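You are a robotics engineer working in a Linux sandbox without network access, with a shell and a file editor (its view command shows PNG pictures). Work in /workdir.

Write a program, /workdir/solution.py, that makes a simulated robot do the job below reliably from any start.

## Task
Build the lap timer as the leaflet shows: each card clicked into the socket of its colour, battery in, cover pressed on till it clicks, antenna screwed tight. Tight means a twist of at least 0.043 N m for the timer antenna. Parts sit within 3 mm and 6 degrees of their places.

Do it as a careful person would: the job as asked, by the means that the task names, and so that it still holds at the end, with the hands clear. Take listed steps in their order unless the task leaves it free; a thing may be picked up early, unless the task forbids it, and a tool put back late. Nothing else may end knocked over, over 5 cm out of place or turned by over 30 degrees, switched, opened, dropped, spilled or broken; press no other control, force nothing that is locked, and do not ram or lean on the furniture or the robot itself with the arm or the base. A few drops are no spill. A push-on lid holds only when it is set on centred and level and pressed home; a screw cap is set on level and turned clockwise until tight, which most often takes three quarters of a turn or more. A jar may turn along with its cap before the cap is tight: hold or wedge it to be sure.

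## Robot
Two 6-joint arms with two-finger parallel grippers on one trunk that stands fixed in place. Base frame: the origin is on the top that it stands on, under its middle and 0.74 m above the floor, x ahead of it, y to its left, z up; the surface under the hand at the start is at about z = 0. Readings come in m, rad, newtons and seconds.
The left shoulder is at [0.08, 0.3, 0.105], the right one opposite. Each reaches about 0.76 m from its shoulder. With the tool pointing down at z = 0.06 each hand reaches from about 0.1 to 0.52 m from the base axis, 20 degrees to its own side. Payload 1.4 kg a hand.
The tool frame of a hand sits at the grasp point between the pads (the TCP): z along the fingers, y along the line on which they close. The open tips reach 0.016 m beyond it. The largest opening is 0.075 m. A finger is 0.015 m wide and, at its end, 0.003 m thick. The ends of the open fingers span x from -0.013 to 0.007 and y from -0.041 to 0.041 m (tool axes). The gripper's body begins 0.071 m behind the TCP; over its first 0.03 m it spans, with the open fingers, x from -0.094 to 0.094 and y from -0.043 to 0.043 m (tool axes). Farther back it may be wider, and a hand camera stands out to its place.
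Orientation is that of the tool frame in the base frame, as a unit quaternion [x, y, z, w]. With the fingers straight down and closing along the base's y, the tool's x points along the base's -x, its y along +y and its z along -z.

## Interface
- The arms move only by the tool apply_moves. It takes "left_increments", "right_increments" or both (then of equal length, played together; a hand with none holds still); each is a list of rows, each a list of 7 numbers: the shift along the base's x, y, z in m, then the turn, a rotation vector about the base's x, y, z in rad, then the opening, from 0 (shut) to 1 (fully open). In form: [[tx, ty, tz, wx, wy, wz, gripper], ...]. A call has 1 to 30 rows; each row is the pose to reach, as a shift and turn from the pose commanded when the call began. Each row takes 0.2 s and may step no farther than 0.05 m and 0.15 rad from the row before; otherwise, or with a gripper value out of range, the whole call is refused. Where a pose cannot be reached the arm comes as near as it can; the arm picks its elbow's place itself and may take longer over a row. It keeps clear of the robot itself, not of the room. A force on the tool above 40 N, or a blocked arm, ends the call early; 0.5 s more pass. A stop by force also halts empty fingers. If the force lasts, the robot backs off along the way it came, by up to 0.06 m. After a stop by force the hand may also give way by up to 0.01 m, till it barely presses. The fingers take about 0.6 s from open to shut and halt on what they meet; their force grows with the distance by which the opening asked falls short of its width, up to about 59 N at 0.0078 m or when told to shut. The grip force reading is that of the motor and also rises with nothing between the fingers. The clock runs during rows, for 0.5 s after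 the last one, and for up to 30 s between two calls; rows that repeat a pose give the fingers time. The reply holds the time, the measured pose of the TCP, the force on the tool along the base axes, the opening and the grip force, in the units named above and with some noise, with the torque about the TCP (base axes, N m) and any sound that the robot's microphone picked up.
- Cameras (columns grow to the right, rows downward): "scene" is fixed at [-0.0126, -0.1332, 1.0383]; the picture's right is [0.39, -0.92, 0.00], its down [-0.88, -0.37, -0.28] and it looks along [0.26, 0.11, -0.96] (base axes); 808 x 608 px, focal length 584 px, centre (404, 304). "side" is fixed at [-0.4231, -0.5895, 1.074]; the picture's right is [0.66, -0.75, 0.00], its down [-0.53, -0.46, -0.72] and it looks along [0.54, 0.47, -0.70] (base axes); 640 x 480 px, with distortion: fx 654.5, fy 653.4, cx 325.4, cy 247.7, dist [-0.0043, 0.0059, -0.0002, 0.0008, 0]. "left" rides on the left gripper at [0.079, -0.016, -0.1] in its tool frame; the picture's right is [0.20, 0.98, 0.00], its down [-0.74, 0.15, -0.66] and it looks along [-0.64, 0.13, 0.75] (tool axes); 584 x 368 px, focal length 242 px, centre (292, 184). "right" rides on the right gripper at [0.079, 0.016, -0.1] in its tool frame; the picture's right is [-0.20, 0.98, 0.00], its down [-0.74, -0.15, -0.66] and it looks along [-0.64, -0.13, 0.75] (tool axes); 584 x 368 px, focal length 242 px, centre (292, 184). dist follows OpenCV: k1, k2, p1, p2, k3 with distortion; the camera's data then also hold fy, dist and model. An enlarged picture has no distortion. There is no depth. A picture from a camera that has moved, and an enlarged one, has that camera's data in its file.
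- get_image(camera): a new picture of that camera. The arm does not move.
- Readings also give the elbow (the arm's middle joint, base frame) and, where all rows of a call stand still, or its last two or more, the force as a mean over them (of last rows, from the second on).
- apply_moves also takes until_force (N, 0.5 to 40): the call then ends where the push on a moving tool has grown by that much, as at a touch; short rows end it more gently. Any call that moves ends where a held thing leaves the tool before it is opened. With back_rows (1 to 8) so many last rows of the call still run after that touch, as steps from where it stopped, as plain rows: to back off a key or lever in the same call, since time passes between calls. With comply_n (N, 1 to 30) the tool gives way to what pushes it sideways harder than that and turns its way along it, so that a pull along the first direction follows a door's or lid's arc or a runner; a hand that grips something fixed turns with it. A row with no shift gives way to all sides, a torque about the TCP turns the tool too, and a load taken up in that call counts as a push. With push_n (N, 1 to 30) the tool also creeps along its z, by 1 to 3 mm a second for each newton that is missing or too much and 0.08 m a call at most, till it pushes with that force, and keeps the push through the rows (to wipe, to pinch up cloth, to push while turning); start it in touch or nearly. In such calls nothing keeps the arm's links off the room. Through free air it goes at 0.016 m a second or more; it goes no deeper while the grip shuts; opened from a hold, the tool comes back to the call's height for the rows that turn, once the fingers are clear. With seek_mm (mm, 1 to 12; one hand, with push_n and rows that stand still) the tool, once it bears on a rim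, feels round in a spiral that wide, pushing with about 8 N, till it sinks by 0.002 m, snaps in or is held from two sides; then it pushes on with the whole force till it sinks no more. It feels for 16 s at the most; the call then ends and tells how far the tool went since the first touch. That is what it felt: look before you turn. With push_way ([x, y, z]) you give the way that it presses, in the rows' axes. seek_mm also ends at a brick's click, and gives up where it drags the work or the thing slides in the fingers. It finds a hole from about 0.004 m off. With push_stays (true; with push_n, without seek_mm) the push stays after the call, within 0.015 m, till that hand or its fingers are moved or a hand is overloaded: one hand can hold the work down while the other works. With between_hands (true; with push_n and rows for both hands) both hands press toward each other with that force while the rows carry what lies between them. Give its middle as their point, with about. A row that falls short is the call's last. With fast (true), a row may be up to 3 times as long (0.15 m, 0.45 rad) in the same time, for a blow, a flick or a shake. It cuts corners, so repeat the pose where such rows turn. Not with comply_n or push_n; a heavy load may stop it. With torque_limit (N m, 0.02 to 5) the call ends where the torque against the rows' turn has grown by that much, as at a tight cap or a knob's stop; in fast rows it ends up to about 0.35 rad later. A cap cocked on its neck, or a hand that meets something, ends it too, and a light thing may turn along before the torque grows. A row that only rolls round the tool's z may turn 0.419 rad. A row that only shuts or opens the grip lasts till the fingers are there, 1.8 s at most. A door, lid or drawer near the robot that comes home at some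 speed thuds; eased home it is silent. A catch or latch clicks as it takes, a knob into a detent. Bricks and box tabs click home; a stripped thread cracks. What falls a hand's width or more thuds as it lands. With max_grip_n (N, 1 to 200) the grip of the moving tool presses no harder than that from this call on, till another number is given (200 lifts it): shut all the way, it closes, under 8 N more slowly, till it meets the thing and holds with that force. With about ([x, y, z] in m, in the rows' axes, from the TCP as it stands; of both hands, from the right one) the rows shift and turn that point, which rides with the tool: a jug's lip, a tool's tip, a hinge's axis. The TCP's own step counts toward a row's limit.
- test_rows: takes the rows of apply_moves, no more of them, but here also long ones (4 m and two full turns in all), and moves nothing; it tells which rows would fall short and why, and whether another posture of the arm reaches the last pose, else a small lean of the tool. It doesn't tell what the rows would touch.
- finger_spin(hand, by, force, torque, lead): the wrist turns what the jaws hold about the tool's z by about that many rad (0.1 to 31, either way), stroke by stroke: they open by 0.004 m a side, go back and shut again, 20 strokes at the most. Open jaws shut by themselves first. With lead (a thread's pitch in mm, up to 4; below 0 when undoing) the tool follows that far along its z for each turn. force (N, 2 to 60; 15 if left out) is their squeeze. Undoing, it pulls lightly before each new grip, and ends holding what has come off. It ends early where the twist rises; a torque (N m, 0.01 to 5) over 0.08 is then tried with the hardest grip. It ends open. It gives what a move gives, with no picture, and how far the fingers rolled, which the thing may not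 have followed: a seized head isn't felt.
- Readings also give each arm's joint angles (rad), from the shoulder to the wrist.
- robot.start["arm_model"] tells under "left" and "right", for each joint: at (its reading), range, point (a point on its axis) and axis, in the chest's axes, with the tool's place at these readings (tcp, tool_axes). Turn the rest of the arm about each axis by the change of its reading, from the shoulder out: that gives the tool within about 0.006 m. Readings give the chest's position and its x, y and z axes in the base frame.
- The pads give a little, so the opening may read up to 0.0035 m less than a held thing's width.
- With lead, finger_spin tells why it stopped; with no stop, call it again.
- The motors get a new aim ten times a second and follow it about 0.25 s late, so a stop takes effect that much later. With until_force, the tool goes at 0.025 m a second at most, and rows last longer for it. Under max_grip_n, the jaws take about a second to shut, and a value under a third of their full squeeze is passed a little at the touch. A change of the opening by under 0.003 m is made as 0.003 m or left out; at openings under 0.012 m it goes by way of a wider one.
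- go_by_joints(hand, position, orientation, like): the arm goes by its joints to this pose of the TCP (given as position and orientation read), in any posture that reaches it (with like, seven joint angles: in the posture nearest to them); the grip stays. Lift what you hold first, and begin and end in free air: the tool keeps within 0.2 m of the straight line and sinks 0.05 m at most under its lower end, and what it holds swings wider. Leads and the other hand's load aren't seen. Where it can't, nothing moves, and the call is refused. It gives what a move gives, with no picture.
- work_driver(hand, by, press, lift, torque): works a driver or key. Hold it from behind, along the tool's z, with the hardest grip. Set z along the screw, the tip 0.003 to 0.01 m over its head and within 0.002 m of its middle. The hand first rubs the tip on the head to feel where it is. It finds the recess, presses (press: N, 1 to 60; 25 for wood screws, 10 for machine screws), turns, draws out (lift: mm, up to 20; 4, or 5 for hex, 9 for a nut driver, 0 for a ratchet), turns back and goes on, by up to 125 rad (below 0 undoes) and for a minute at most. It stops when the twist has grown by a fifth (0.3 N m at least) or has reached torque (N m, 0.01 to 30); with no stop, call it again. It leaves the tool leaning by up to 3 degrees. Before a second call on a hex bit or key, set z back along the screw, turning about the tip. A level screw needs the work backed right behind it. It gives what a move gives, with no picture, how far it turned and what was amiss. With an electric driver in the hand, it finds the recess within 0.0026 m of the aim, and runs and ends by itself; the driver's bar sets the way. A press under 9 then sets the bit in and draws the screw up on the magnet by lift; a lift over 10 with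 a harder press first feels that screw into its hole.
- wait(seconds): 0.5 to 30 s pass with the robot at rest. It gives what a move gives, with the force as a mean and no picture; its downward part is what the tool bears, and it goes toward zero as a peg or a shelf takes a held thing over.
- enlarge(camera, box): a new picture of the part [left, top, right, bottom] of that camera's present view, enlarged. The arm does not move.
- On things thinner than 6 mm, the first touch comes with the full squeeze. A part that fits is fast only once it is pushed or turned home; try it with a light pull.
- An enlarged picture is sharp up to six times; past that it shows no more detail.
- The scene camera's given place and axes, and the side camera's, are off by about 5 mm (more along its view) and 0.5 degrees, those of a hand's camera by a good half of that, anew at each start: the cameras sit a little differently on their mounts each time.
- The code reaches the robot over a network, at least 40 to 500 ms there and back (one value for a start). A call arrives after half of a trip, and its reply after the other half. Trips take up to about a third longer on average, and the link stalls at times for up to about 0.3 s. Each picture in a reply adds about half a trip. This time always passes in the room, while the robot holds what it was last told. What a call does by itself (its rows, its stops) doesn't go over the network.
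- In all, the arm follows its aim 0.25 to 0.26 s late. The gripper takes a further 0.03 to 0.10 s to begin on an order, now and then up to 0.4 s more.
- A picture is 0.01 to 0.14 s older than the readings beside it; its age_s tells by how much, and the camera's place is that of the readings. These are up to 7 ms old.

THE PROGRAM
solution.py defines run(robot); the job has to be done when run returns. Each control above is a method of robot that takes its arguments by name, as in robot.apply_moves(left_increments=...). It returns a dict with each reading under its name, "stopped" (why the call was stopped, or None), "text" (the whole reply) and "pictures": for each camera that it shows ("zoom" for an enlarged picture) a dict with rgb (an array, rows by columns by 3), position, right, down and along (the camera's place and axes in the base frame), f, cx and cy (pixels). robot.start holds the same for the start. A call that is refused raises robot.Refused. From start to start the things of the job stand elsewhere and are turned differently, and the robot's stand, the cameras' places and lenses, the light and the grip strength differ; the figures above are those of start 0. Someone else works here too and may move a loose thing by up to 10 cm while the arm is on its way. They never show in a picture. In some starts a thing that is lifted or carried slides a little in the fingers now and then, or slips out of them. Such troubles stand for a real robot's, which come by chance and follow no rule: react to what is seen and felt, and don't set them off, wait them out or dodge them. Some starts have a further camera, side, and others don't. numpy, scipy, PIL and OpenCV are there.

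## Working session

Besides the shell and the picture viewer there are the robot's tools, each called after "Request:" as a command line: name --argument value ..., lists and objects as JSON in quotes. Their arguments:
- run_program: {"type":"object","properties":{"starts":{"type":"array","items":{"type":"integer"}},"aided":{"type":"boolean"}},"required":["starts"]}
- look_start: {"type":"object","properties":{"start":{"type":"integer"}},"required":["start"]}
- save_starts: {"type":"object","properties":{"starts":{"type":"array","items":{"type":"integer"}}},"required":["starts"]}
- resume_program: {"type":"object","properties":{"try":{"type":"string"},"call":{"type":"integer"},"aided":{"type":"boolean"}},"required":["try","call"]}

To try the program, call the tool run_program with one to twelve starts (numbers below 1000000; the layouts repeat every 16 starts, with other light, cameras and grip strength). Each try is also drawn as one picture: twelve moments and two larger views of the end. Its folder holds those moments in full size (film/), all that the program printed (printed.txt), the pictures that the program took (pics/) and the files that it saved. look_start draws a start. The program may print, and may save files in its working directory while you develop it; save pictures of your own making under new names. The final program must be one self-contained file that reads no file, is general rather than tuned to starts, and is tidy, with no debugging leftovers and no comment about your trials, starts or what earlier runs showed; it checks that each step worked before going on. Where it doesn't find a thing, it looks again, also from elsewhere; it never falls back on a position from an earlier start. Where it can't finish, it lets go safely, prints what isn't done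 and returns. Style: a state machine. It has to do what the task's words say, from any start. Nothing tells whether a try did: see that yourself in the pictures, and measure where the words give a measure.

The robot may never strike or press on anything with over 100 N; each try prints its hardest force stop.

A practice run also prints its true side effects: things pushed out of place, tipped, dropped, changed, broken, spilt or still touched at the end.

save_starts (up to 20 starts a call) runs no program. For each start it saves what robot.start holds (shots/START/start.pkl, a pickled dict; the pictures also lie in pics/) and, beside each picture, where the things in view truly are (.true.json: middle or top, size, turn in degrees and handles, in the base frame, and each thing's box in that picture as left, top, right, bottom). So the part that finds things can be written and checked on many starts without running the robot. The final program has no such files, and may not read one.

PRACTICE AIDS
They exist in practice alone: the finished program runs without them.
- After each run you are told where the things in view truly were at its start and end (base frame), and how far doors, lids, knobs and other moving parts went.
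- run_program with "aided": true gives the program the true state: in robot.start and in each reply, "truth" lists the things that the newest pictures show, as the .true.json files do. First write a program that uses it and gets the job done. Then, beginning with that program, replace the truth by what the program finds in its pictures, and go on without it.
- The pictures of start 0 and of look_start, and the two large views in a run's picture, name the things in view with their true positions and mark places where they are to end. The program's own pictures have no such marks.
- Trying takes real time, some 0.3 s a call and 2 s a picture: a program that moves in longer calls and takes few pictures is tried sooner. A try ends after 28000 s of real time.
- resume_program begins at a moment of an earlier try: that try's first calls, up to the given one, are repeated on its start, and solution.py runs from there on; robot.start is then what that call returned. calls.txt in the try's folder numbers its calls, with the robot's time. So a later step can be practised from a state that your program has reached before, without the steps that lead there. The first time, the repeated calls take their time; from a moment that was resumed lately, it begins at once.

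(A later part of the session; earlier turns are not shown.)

View /workdir/pics/a.png

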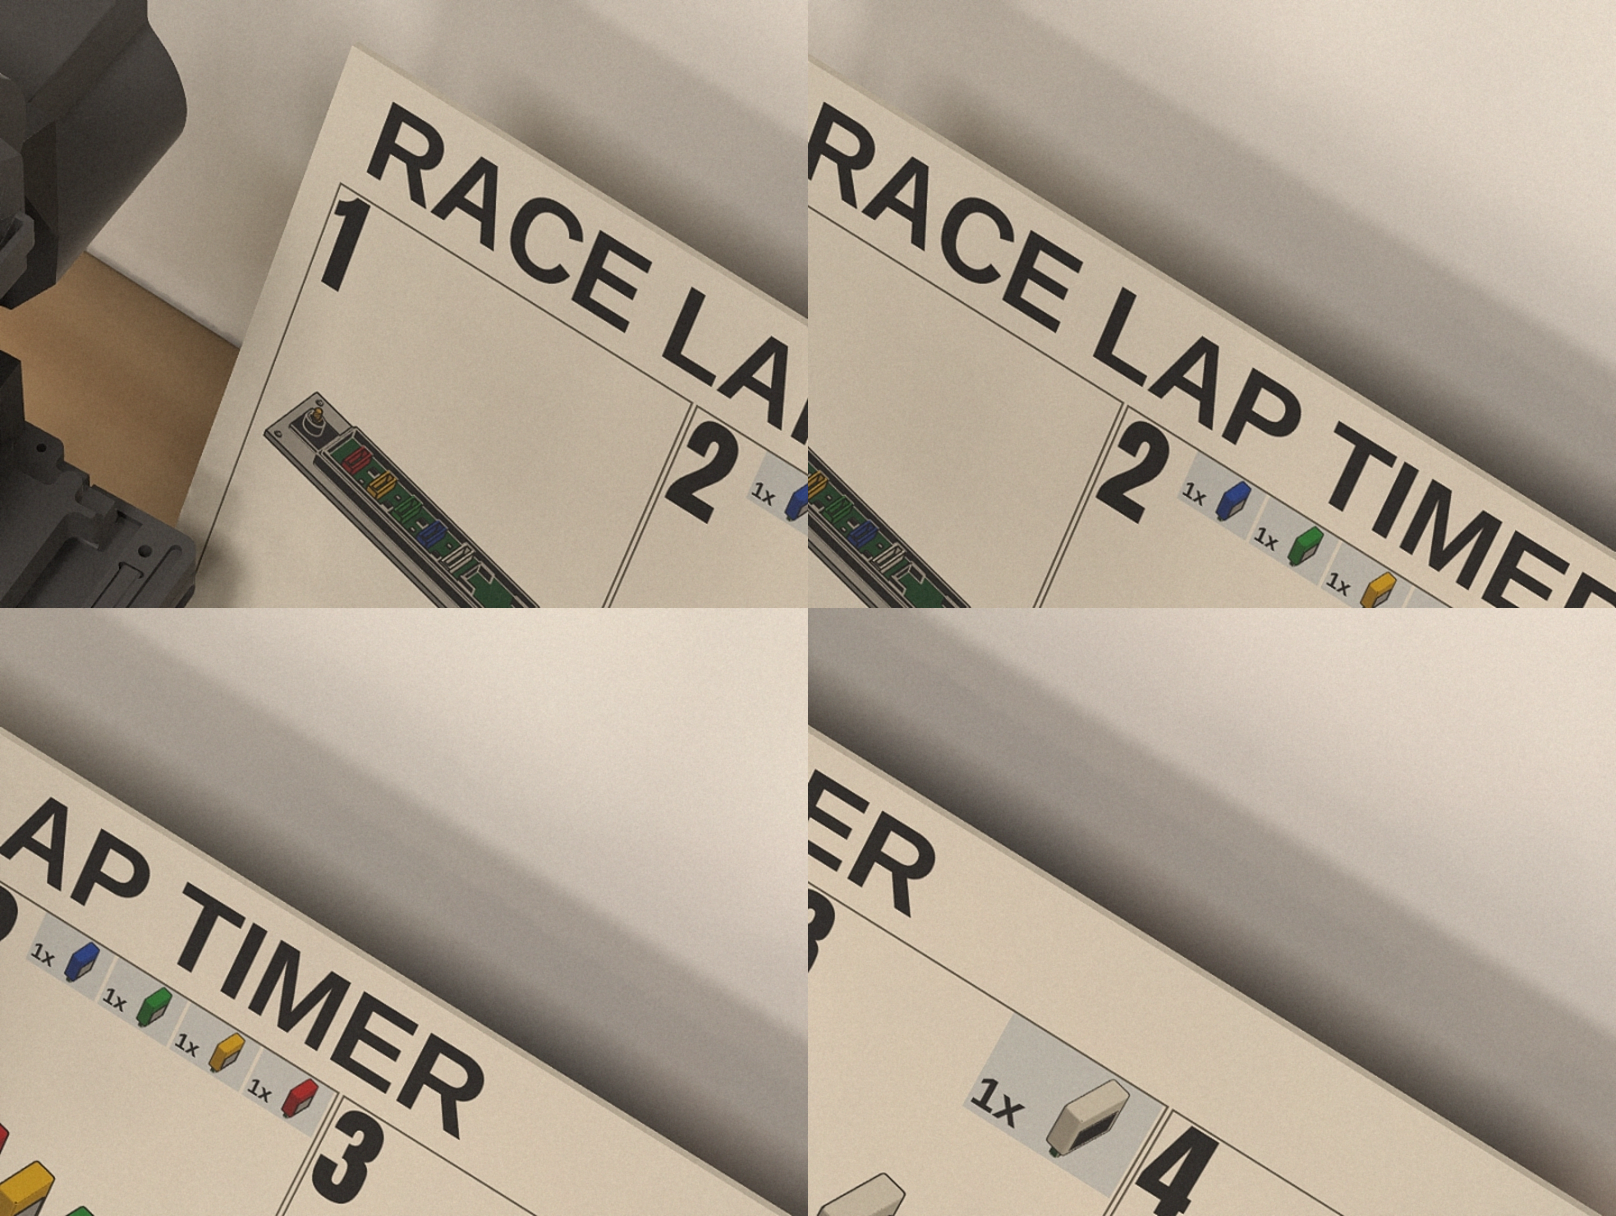

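View /workdir/pics/b.png

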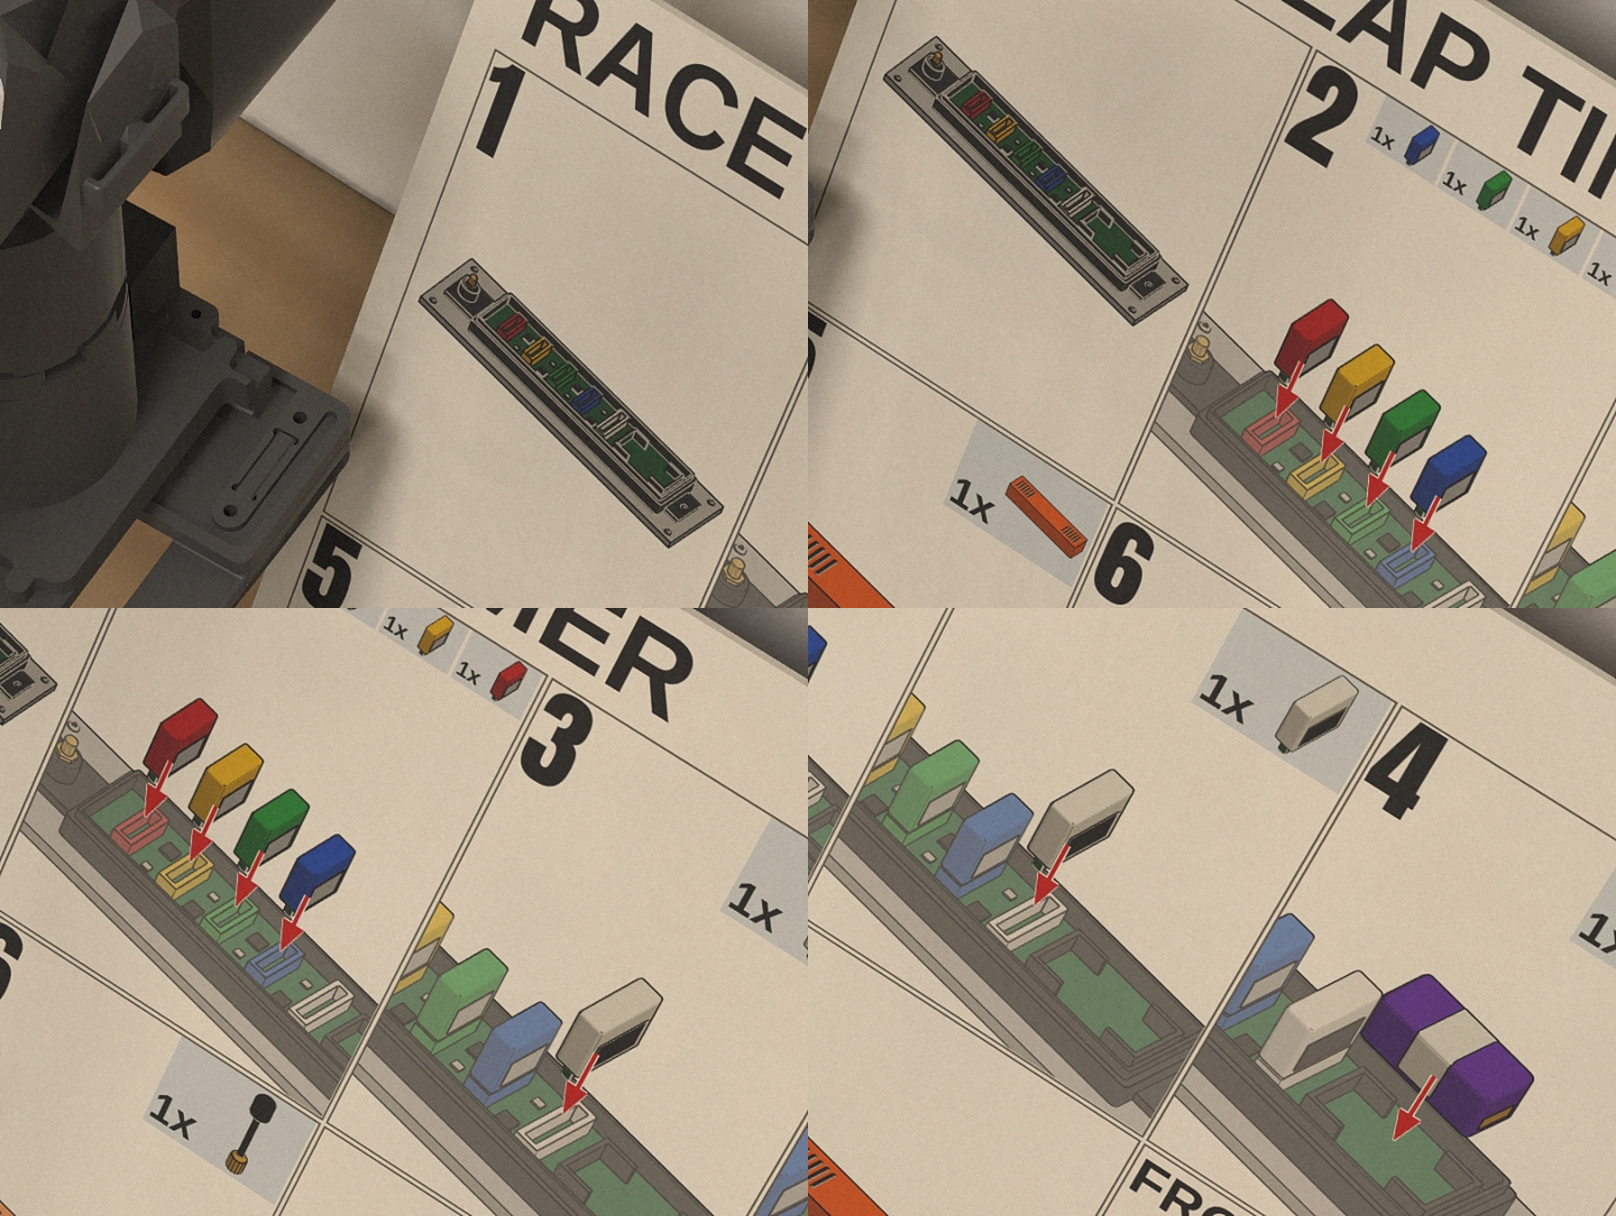

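View /workdir/pics/c.png

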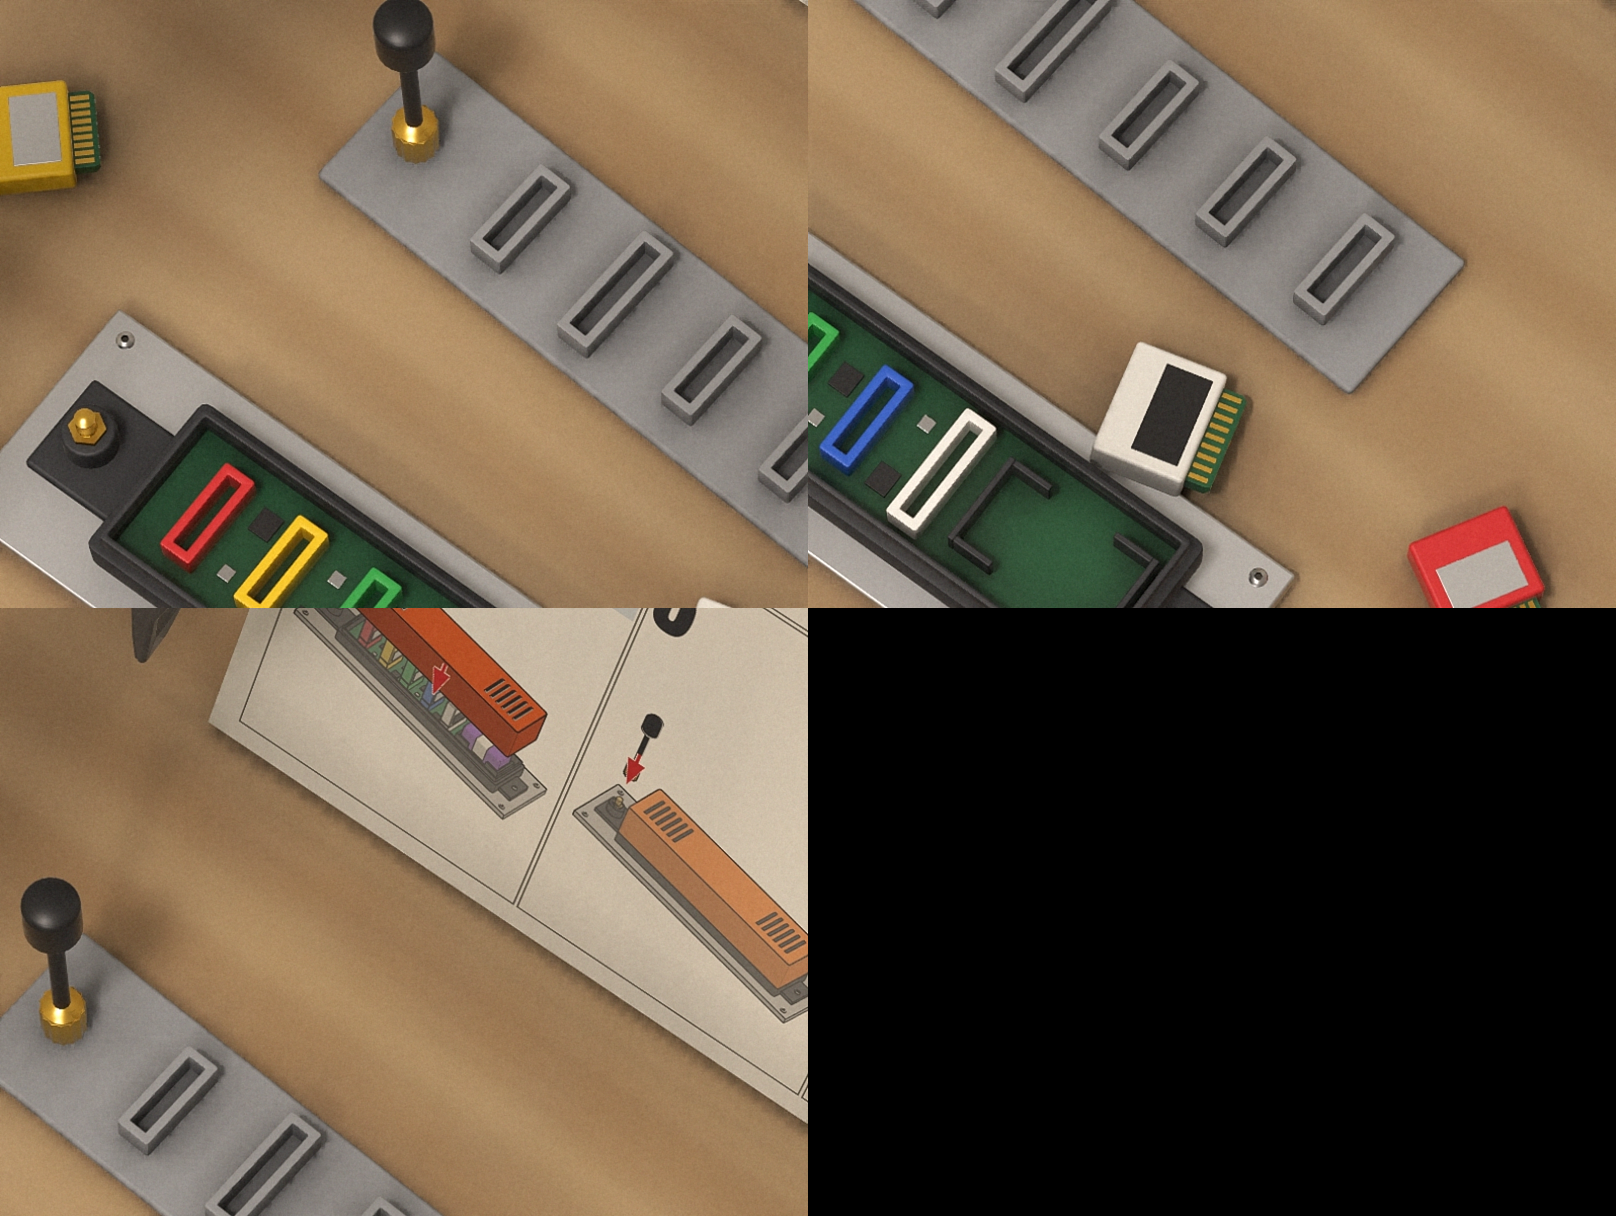

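Request:
look_start --start 9

```text
clock: 0.0
left_position: [0.3973, 0.296, 0.1234]
left_orientation: [-0.002, 1.0, -0.002, -0.007]
left_force: [0.3, -0.8, -0.2]
left_torque: [0.0, -0.02, -0.01]
left_width: 0.0749
left_grip_force: 0.1
left_joint angles: [0.007, 0.443, 0.0, 1.29, 1.422, 1.566, 0.01]
left_elbow: [0.1929, 0.299, 0.344]
right_position: [0.3995, -0.2963, 0.128]
right_orientation: [0.0, 1.0, 0.003, -0.008]
right_force: [-0.4, 0.8, 0.2]
right_torque: [-0.03, 0.03, 0.0]
right_width: 0.0749
right_grip_force: 0.1
right_joint angles: [0.007, 0.456, 0.0, 1.255, 1.447, 1.566, 0.007]
right_elbow: [0.1962, -0.299, 0.3418]
chest position: [0.0001, 0.0001, 0.105]
chest axes: [[1.0, 0.0, 0.0], [0.0, 1.0, 0.0], [0.0, 0.0, 1.0]]
pictures: runs/003_start9/pics/000_scene.png, runs/003_start9/pics/000_right.png, runs/003_start9/pics/000_left.png, runs/003_start9/pics/000_side.png
```

```bash
cd /workdir; cat > solution.py <<'EOF'
import numpy as np, cv2, time
from scipy.spatial.transform import Rotation as Ro
def run(robot):
    print([m for m in dir(robot) if not m.startswith('__')])
    t=time.time()
    r=robot.apply_moves(left_increments=[[-0.01*i,-0.02*i,0.01*i,0,0,0,1] for i in range(1,8)])
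    print(time.time()-t, r['text'], list(r), list(r['pictures']))
    t=time.time()
    r=robot.wait(seconds=0.5)
    print(time.time()-t, r['text'], list(r), list(r['pictures']))
    r=robot.test_rows(left_increments=[[0,-0.5,0,0,0,0,1]])
    print(r)
    t=time.time()
    r=robot.get_image(camera='left')
    print(time.time()-t, r['text'], list(r), list(r['pictures']))
    t=time.time()
    r=robot.enlarge(camera='left',box=[146,0,438,184])
    print(time.time()-t, r['text'], list(r), {k:(v if k!='rgb' else v.shape) for k,v in r['pictures']['zoom'].items()})
    r=robot.enlarge(camera='left',box=[192,20,392,220])
    print(time.time()-t, r['text'], list(r), {k:(v if k!='rgb' else v.shape) for k,v in r['pictures']['zoom'].items()})
    r=robot.enlarge(camera='left',box=[0,0,584,368])
    print(time.time()-t, r['text'], list(r), {k:(v if k!='rgb' else v.shape) for k,v in r['pictures']['zoom'].items()})
    t=time.time()
    r=robot.go_by_joints(hand='left',position=[0.25,0.15,0.10],orientation=[0,1,0,0])
    print(time.time()-t, r['text'], list(r))
    r=robot.enlarge(camera='left',box=[146,0,438,184])
    r=robot.apply_moves(left_increments=[[0,0,0,0,0,0,0]]*2)
    print(r['text'])
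    r=robot.enlarge(camera='left',box=[146,60,438,244])
EOF
```

```text
(no output)
```

Request:
run_program --starts '[9]' --aided true

```text
start 9: the program ran to its end; ended at 11 s after 11 calls; force stops 0; side effects: none; picture: runs/004_start9/film.png
truly, at the start (base frame, m): timer battery middle [0.309, -0.232, 0.011], turned 170.0 degrees; red receiver card middle [0.374, 0.144, 0.006], turned -20.0 degrees; yellow receiver card middle [0.259, -0.075, 0.006], turned 114.0 degrees; green receiver card middle [0.334, -0.093, 0.006], turned -4.0 degrees; blue receiver card middle [0.315, 0.011, 0.006], turned 159.0 degrees; white controller card middle [0.178, 0.004, 0.01], turned -90.0 degrees; timer cover middle [0.298, -0.158, 0.019], turned 0.0 degrees; timer antenna middle [0.303, 0.261, 0.045], turned -89.0 degrees; black thumb nut middle [0.225, -0.306, 0.11], turned -90.0 degrees; propeller guard middle [0.225, -0.388, 0.111], turned -90.0 degrees; broken red propeller middle [0.234, -0.382, 0.071], turned -145.0 degrees; spinner nut middle [0.225, -0.388, 0.086], turned -90.0 degrees; card holder middle [0.305, 0.165, 0.007], turned -89.0 degrees; thrust rig leaflet middle [0.524, -0.52, 0.133], turned -90.0 degrees; lap timer leaflet middle [0.53, 0.057, 0.133], turned -90.0 degrees; scrap tray middle [0.29, -0.71, 0.015], turned -90.0 degrees
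truly, at the end (base frame, m): timer battery middle [0.309, -0.232, 0.011], turned 170.0 degrees; red receiver card middle [0.374, 0.144, 0.006], turned -20.0 degrees; yellow receiver card middle [0.259, -0.075, 0.006], turned 114.0 degrees; green receiver card middle [0.334, -0.093, 0.006], turned -4.0 degrees; blue receiver card middle [0.315, 0.011, 0.006], turned 159.0 degrees; white controller card middle [0.178, 0.004, 0.01], turned -90.0 degrees; timer cover middle [0.298, -0.158, 0.019], turned 0.0 degrees; timer antenna middle [0.303, 0.261, 0.045], turned -89.0 degrees; card holder middle [0.305, 0.165, 0.007], turned -89.0 degrees; black thumb nut middle [0.225, -0.306, 0.11], turned -90.0 degrees; propeller guard middle [0.225, -0.388, 0.111], turned -90.0 degrees; broken red propeller middle [0.234, -0.382, 0.071], turned -145.0 degrees; spinner nut middle [0.225, -0.388, 0.086], turned -90.0 degrees; thrust rig leaflet middle [0.524, -0.52, 0.133], turned -90.0 degrees; lap timer leaflet middle [0.53, 0.057, 0.133], turned -90.0 degrees; scrap tray middle [0.29, -0.71, 0.015], turned -90.0 degrees
0029]), 'down': array([0.7575, 0.1554, 0.634 ]), 'along': array([ 0.6203,  0.1311, -0.7733]), 'f': 444.6, 'cx': 292.0, 'cy': 301.8, 'age_s': 0.125, 'rgb': (368, 584, 3)}
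3.6347408294677734 1.00 times; it has an f, cx and cy of its own ['stopped', 'text', '1.00 times; it has an f, cx and cy of its own', 'truth', 'pictures'] {'position': array([0.2774, 0.1957, 0.2606]), 'right': array([-0.2032,  0.9792,  0.0029]), 'down': array([0.7574, 0.1554, 0.6341]), 'along': array([ 0.6204,  0.131 , -0.7732]), 'f': 241.6, 'cx': 292.0, 'cy': 184.0, 'age_s': 0.102, 'rgb': (368, 584, 3)}
1.827585220336914 clock: 7.5
left_position: [0.251, 0.1488, 0.0991]
left_orientation: [0.002, 1.0, -0.003, -0.004]
left_force: [3.1, -1.4, 1.0]
left_torque: [-0.05, 0.01, -0.08]
left_width: 0.0749
left_grip_force: 0.1
left_joint angles: [0.567, 0.037, 0.0, 1.892, 1.216, 1.562, 0.564]
left_elbow: [0.0849, 0.2841, 0.3689]
right_position: [0.3995, -0.2961, 0.128]
right_orientation: [0.0, 1.0, 0.003, -0.008]
right_force: [1.2, -0.4, 1.0]
right_torque: [0.0, 0.01, 0.01]
right_width: 0.0749
right_grip_force: 0.0
right_joint angles: [0.007, 0.456, 0.0, 1.255, 1.447, 1.566, 0.007]
right_elbow: [0.1962, -0.299, 0.3418]
chest position: [0.0001, 0.0001, 0.105]
chest axes: [[1.0, 0.0, 0.0], [0.0, 1.0, 0.0], [0.0, 0.0, 1.0]] ['stopped', 'text', 'clock', 'left_position', 'left_orientation', 'left_force', 'left_torque', 'left_width', 'left_grip_force', 'left_joint angles', 'left_elbow', 'right_position', 'right_orientation', 'right_force', 'right_torque', 'right_width', 'right_grip_force', 'right_joint angles', 'right_elbow', 'chest position', 'chest axes', 'truth', 'pictures']
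clock: 9.8
left_position: [0.2501, 0.15, 0.0996]
left_orientation: [0.003, 1.0, -0.001, -0.003]
left_force: [0.9, 0.3, -0.3]
left_mean force: [1.22, -0.23, 0.17]
left_torque: [-0.02, 0.0, -0.01]
left_width: 0.0
left_grip_force: 42.6
left_joint angles: [0.569, 0.033, 0.0, 1.894, 1.218, 1.567, 0.564]
left_elbow: [0.084, 0.2839, 0.3692]
right_position: [0.3995, -0.2961, 0.128]
right_orientation: [0.0, 1.0, 0.003, -0.008]
right_force: [0.0, -0.3, 0.9]
right_mean force: [-0.23, -0.09, -0.02]
right_torque: [-0.03, 0.01, 0.01]
right_width: 0.0749
right_grip_force: 0.1
right_joint angles: [0.007, 0.456, 0.0, 1.255, 1.447, 1.566, 0.007]
right_elbow: [0.1962, -0.299, 0.3418]
left joints allow a turn about the tool's z of: [2.793, -1.396]
chest position: [0.0001, 0.0001, 0.105]
chest axes: [[1.0, 0.0, 0.0], [0.0, 1.0, 0.0], [0.0, 0.0, 1.0]]
```

```bash
cd /workdir; grep -v "^right_\|^chest" runs/004_start9/printed.txt | cut -c1-420 | head -40; cat runs/004_start9/calls.txt; ls runs/004_start9/pics
```

```text
['Refused', '_answer', '_n', 'start']
1.952725887298584 clock: 1.8
left_position: [0.354, 0.2123, 0.1587]
left_orientation: [0.0, 1.0, -0.002, -0.014]
left_force: [0.3, -0.6, 0.7]
left_torque: [-0.03, -0.02, -0.06]
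left_width: 0.0749
left_grip_force: 0.1
left_joint angles: [0.25, 0.335, 0.0, 1.302, 1.529, 1.562, 0.25]
left_elbow: [0.1641, 0.274, 0.3541]
left hand out of reach, approached as far as the arm can: row 5 (row 5: joint 4 at its end (1 is at the shoulder); short by 0.019 m and 0.0 rad)
left joints allow a turn about the tool's z of: [2.443, -1.745]
1.1294403076171875 clock: 3.2
left_position: [0.3539, 0.2123, 0.1588]
left_orientation: [0.0, 1.0, -0.001, -0.015]
left_force: [-1.1, 0.6, -2.3]
left_mean force: [0.49, 0.57, -0.62]
left_torque: [-0.02, -0.02, -0.03]
left_width: 0.0749
left_grip_force: 0.1
left_joint angles: [0.25, 0.337, 0.0, 1.302, 1.531, 1.562, 0.25]
left_elbow: [0.1641, 0.274, 0.3541]
{'stopped': None, 'text': 'left hand would fall short: row 1 (row 1: joint 4 at its end (1 is at the shoulder); short by 0.46 m and 0.0 rad; no clear posture reaches the last pose from here)', 'left hand would fall short': 'row 1 (row 1: joint 4 at its end (1 is at the shoulder); short by 0.46 m and 0.0 rad; no clear posture reaches the last pose from here)', 'truth': [{'name': 'timer battery', 'centre': [0.309, -0.2
1.1056718826293945 taken ['stopped', 'text', 'taken', 'truth', 'pictures'] ['left']
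1.3551197052001953 2.00 times; it has an f, cx and cy of its own ['stopped', 'text', '2.00 times; it has an f, cx and cy of its own', 'truth', 'pictures'] {'position': array([0.2775, 0.1957, 0.2605]), 'right': array([-0.2032,  0.9792,  0.003 ]), 'down': array([0.7576, 0.1554, 0.6339]), 'along': array([ 0.6202,  0.1311, -0.7734]), 'f': 483.3, 'cx': 292.0, 'cy': 368.0, 'age_s': 0.115, 'rgb': (368, 584, 3)}
2.3620951175689697 1.84 times; it has an f, cx and cy of its own ['stopped', 'text', '1.84 times; it has an f, cx and cy of its own', 'truth', 'pictures'] {'position': array([0.2774, 0.1957, 0.2606]), 'right': array([-0.2032,  0.9792,  0.0029]), 'down': array([0.7575, 0.1554, 0.634 ]), 'along': array([ 0.6203,  0.1311, -0.7733]), 'f': 444.6, 'cx': 292.0, 'cy': 301.8, 'age_s': 0.125, 'rgb': (368, 584, 3)}
3.6347408294677734 1.00 times; it has an f, cx and cy of its own ['stopped', 'text', '1.00 times; it has an f, cx and cy of its own', 'truth', 'pictures'] {'position': array([0.2774, 0.1957, 0.2606]), 'right': array([-0.2032,  0.9792,  0.0029]), 'down': array([0.7574, 0.1554, 0.6341]), 'along': array([ 0.6204,  0.131 , -0.7732]), 'f': 241.6, 'cx': 292.0, 'cy': 184.0, 'age_s': 0.102, 'rgb': (368, 584, 3)}
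1.827585220336914 clock: 7.5
left_position: [0.251, 0.1488, 0.0991]
left_orientation: [0.002, 1.0, -0.003, -0.004]
left_force: [3.1, -1.4, 1.0]
left_torque: [-0.05, 0.01, -0.08]
left_width: 0.0749
left_grip_force: 0.1
left_joint angles: [0.567, 0.037, 0.0, 1.892, 1.216, 1.562, 0.564]
left_elbow: [0.0849, 0.2841, 0.3689]
clock: 9.8
left_position: [0.2501, 0.15, 0.0996]
left_orientation: [0.003, 1.0, -0.001, -0.003]
left_force: [0.9, 0.3, -0.3]
1 1.8 s apply_moves
2 3.2 s wait
3 3.6 s test_rows
4 4.0 s get_image
5 4.6 s enlarge
6 5.2 s enlarge
7 5.8 s enlarge
8 7.5 s go_by_joints
9 7.9 s enlarge
10 9.8 s apply_moves
11 10.2 s enlarge
000_left.json
000_left.png
000_right.json
000_right.png
000_scene.json
000_scene.png
000_side.json
000_side.png
004_left.json
004_left.png
005_zoom.json
005_zoom.png
006_zoom.json
006_zoom.png
008_zoom.json
008_zoom.png
010_zoom.json
010_zoom.png
012_zoom.json
012_zoom.png
```

View /workdir/runs/004_start9/film.png

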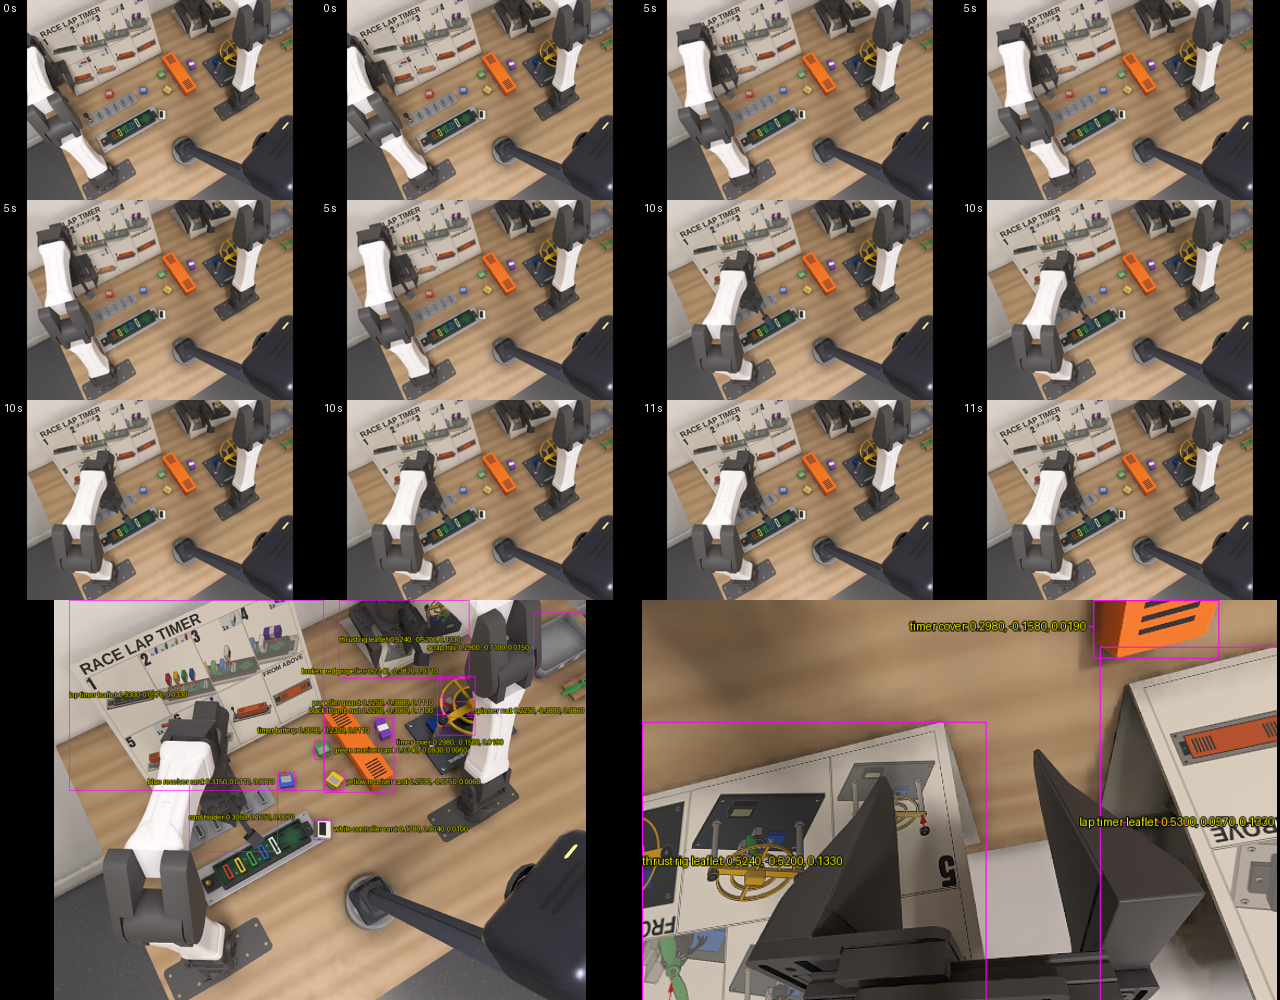

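```bash
cd /workdir; cat > mont.py <<'EOF'
import sys,cv2,numpy as np
def mont(ims,out,cols=2,w=584,labels=None):
    ims=[cv2.imread(i) if isinstance(i,str) else i for i in ims]
    ims=[cv2.resize(i,(w,int(i.shape[0]*w/i.shape[1])),interpolation=cv2.INTER_AREA) for i in ims]
    h=max(i.shape[0] for i in ims)
    ims=[np.pad(i,((0,h-i.shape[0]),(0,0),(0,0))) for i in ims]
    if labels:
        for i,l in zip(ims,labels): cv2.putText(i,str(l),(4,16),0,0.55,(0,255,255),2)
    while len(ims)%cols: ims.append(ims[0]*0)
    cv2.imwrite(out,np.vstack([np.hstack(ims[i:i+cols]) for i in range(0,len(ims),cols)]))
if __name__=='__main__':
    fs=sys.argv[3:]
    mont(fs,'/workdir/pics/a.png',int(sys.argv[1]),int(sys.argv[2]),[f.split('/')[-1][:-4] for f in fs])
EOF
P=runs/004_start9/pics; python3 mont.py 2 584 $P/004_left.png $P/005_zoom.png $P/010_zoom.png $P/012_zoom.png
```

```text
(no output)
```

View /workdir/pics/a.png

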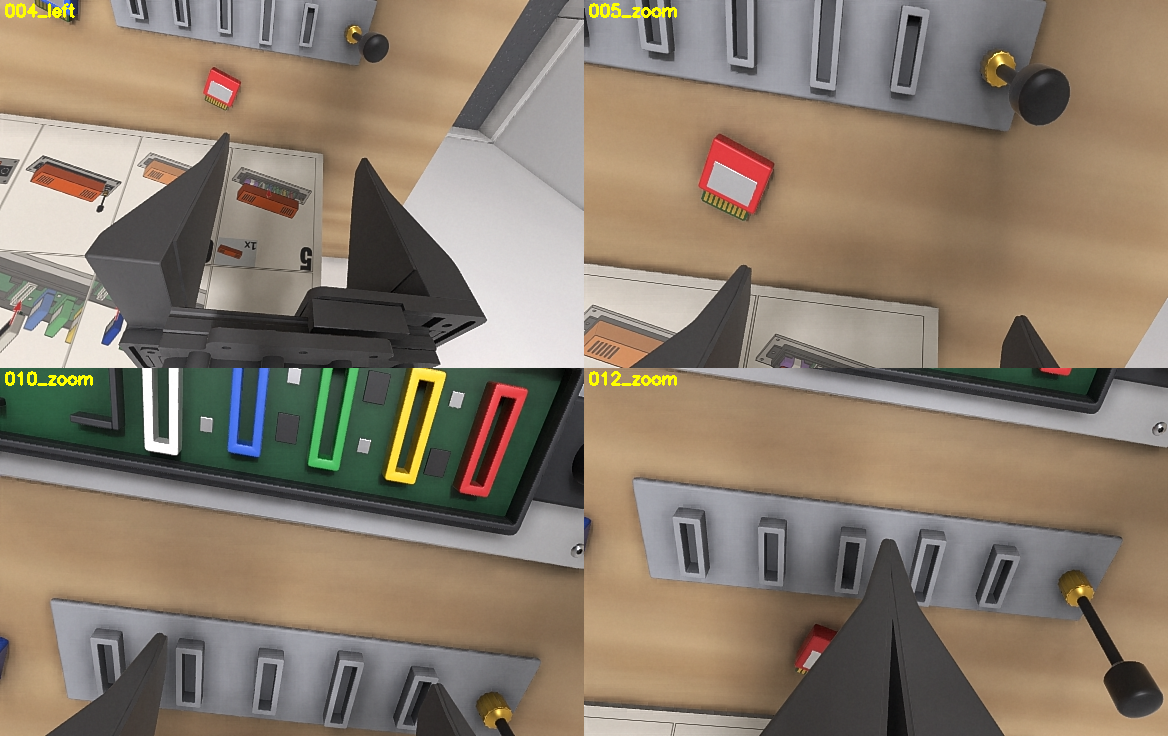

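```bash
mkdir -p /workdir/dev; cd /workdir/dev; cat > base0.py <<'EOF'
import numpy as np, cv2, time, pickle
from scipy.spatial.transform import Rotation as Ro
np.set_printoptions(precision=4,suppress=True,linewidth=200)
def T(R=np.eye(3),p=(0,0,0)):
    M=np.eye(4); M[:3,:3]=R; M[:3,3]=p; return M
def rot(v): return Ro.from_rotvec(v).as_matrix()
def rv(R): return Ro.from_matrix(R).as_rotvec()
def Rx(a): return rot([a,0,0])
def Ry(a): return rot([0,a,0])
def Rz(a): return rot([0,0,a])
DOWN=np.diag([-1.,1,-1])
D=np.radians
LIM=np.array([[-2.583,3.019],[-1.536,2.059],[0.035,3.054],[-1.536,1.536],[0.035,3.107],[-2.059,2.059]])
def fk(q,side,frames=False):
    s=1 if side=='left' else -1
    F=[T(Rz(-s*q[0]),(0.06,0.3*s,0.105))]
    F.append(F[-1]@T(Ry(q[1]),(0.02,0,0)))
    F.append(F[-1]@T(Ry(q[2]),(0,0,0.264)))
    F.append(F[-1]@T(Ry(q[3]),(-0.06,0,0.245)))
    F.append(F[-1]@T(Rx(-s*(q[4]-np.pi/2)),(0,0,0.0739)))
    F.append(F[-1]@T(Rz(-s*q[5])))
    tool=F[-1]@T(p=(0.044,0,0.1663))
    return (tool,F) if frames else tool
def ik(M,side):
    s=1 if side=='left' else -1
    R=M[:3,:3]; W=M[:3,3]-R@[0.044,0,0.1663]-[0.06,0.3*s,0.105]
    az=np.arctan2(W[1],W[0]); A=Rz(-az)@R; z=A[:,2]
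    pitch=np.arctan2(z[0],z[2])%(2*np.pi)
    b=np.arcsin(np.clip(-z[1],-1,1))
    B=Rx(-b)@Ry(-pitch)@A
    roll=np.arctan2(B[1,0],B[0,0])
    r=np.hypot(W[0],W[1])-0.02-0.0739*np.sin(pitch); h=W[2]-0.0739*np.cos(pitch)
    l1,l2=0.264,np.hypot(0.06,0.245)
    c=(r*r+h*h-l1*l1-l2*l2)/(2*l1*l2)
    if abs(c)>1: return None
    e=np.arccos(c); q1=np.arctan2(r,h)-np.arctan2(l2*np.sin(e),l1+l2*c); q2=e+np.arctan2(0.06,0.245)
    return np.array([-s*az,q1,q2,pitch-q1-q2,np.pi/2-s*b,-s*roll])
def margin(q): return -1 if q is None else float(np.min(np.minimum(q-LIM[:,0],LIM[:,1]-q)))
class Arm:
    def __init__(s,robot,side):
        s.r=robot; s.side=side; s.read(robot.start); s.cmd=s.pose.copy(); s.g=s.width/0.075
    def read(s,r):
        s.last=r
        s.pose=T(Ro.from_quat(r[s.side+'_orientation']).as_matrix(),r[s.side+'_position'])
        s.q=np.delete(r[s.side+'_joint angles'],2); s.width=r[s.side+'_width']; s.force=np.array(r[s.side+'_force'])
    def notes(s):
        return [l for l in s.last['text'].split('\n') if not l.startswith(('left_','right_','chest','clock')) and 'joints allow' not in l]
    def rows(s,poses,g=None,**kw):
        if g is not None: s.g=g
        for i in range(0,len(poses),30):
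            ch=poses[i:i+30]
            rows=[[*map(float,P[:3,3]-s.cmd[:3,3]),*map(float,rv(P[:3,:3]@s.cmd[:3,:3].T)),float(min(1,s.g))] for P in ch]
            r=s.r.apply_moves(**{s.side+'_increments':rows},**kw); s.read(r)
            if s.notes(): print('   note',s.notes(),r['stopped'])
            if r['stopped'] or 'out of reach' in r['text']:
                s.cmd=s.pose.copy(); return r
            s.cmd=ch[-1].copy()
        return r
    def line(s,P,step=0.025,g=None,hold=0,**kw):
        d=P[:3,3]-s.cmd[:3,3]; w=rv(P[:3,:3]@s.cmd[:3,:3].T)
        n=int(max(1,np.ceil(np.linalg.norm(d)/step),np.ceil(np.linalg.norm(w)/0.12)))
        return s.rows([T(rot(w*k/n)@s.cmd[:3,:3],s.cmd[:3,3]+d*k/n) for k in range(1,n+1)]+[P]*hold,g,**kw)
    def shift(s,d,**kw): return s.line(T(p=d)@s.cmd,**kw)
    def grip(s,g,n=2,**kw): return s.rows([s.cmd]*n,g,**kw)
    def goto(s,P):
        q=ik(P,s.side)
        r=s.r.go_by_joints(hand=s.side,position=list(map(float,P[:3,3])),orientation=list(map(float,Ro.from_matrix(P[:3,:3]).as_quat())),like=list(map(float,np.insert(q,2,0))))
        s.read(r); s.cmd=P.copy()
        if s.notes(): print('   note',s.notes(),r['stopped'])
        return r
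    def err(s,P=None):
        P=s.cmd if P is None else P
        return np.r_[1000*(s.pose[:3,3]-P[:3,3]),np.degrees(rv(s.pose[:3,:3]@P[:3,:3].T))].round(1)
def proj(p,x):
    d=np.asarray(x)-p['position']; z=d@p['along']
    return np.stack([p['cx']+p['f']*(d@p['right'])/z, p['cy']+p['f']*(d@p['down'])/z],-1)
def zoom(robot,cam,p,x,size):
    u=proj(p,x); h,w=p['rgb'].shape[:2]
    r=size/2*p['f']/((np.asarray(x)-p['position'])@p['along'])
    b=[int(max(0,u[0]-r*w/h)),int(max(0,u[1]-r)),int(min(w,u[0]+r*w/h)),int(min(h,u[1]+r))]
    return robot.enlarge(camera=cam,box=b)['pictures']['zoom']
EOF
python3 -c "
from base0 import *
for i in range(3):
  d=pickle.load(open(f'../shots/{i}/start.pkl','rb'))
  for s in ('left','right'):
    q=np.delete(d[s+'_joint angles'],2); M=fk(q,s)
    print(M[:3,3]-d[s+'_position'],rv(M[:3,:3]@Ro.from_quat(d[s+'_orientation']).as_matrix().T),ik(M,s)-q)
"
cat > e1.py <<'EOF'
def run(robot):
    L=Arm(robot,'left'); sc=robot.start['pictures']['scene']
    print(L.err())
    # horizontal, side of the gripper towards the scene camera
    for R in (np.array([[0,0,1],[1,0,0],[0,1,0.]]), np.array([[0,0,1],[0,-1,0],[1,0,0.]])@Rz(D(70))):
        pass
    R=Rz(D(-45))@Ry(D(90))@Rz(D(90))
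    P=T(R,[0.40,-0.02,0.30]); print(ik(P,'left'))
    L.goto(P); print(L.err(),L.q,ik(L.pose,'left'))
    zoom(robot,'scene',sc,(P@[-0.01,0,-0.08,1])[:3],0.26)
    zoom(robot,'scene',sc,(P@[0,0,-0.02,1])[:3],0.1)
    P=T(Rz(D(-45))@Ry(D(90)),[0.40,-0.02,0.30]); print(ik(P,'left'))
    L.goto(P); print(L.err(),L.q,ik(L.pose,'left'))
    zoom(robot,'scene',sc,(P@[-0.01,0,-0.08,1])[:3],0.26)
    L.grip(0.15)
    zoom(robot,'scene',sc,(P@[0,0,-0.02,1])[:3],0.1)
    L.goto(T(DOWN,[0.28,0.1,0.10])); print(L.err())
    for ax in range(3):
        for d in (1,1,1,1,-1,-1,-1,-1,-1,-1,5,-5):
            v=np.zeros(3); v[ax]=d/1000; p=L.pose[:3,3].copy(); L.shift(v); print(ax,d,((L.pose[:3,3]-p)*1000).round(1),L.err(),L.force)
EOF
cat base0.py e1.py > ../solution.py
```

```text
[-0.      0.0002 -0.0004] [ 0.0014 -0.0006  0.    ] [-0.  0. -0. -0.  0. -0.]
[ 0.0005 -0.0002  0.0003] [ 0.0006 -0.0025  0.0019] [ 0. -0.  0. -0.  0.  0.]
[-0.0003 -0.0002  0.0001] [-0.0006  0.0015  0.0001] [-0. -0.  0. -0.  0. -0.]
[ 0.0001 -0.0001  0.0002] [ 0.0006 -0.0005 -0.0011] [-0. -0.  0. -0.  0. -0.]
[ 0.     -0.0001  0.0004] [ 0.0013 -0.0015  0.    ] [-0.  0. -0.  0.  0. -0.]
[0.0002 0.0001 0.    ] [-0.0014  0.0005  0.0019] [ 0. -0.  0. -0.  0.  0.]
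```

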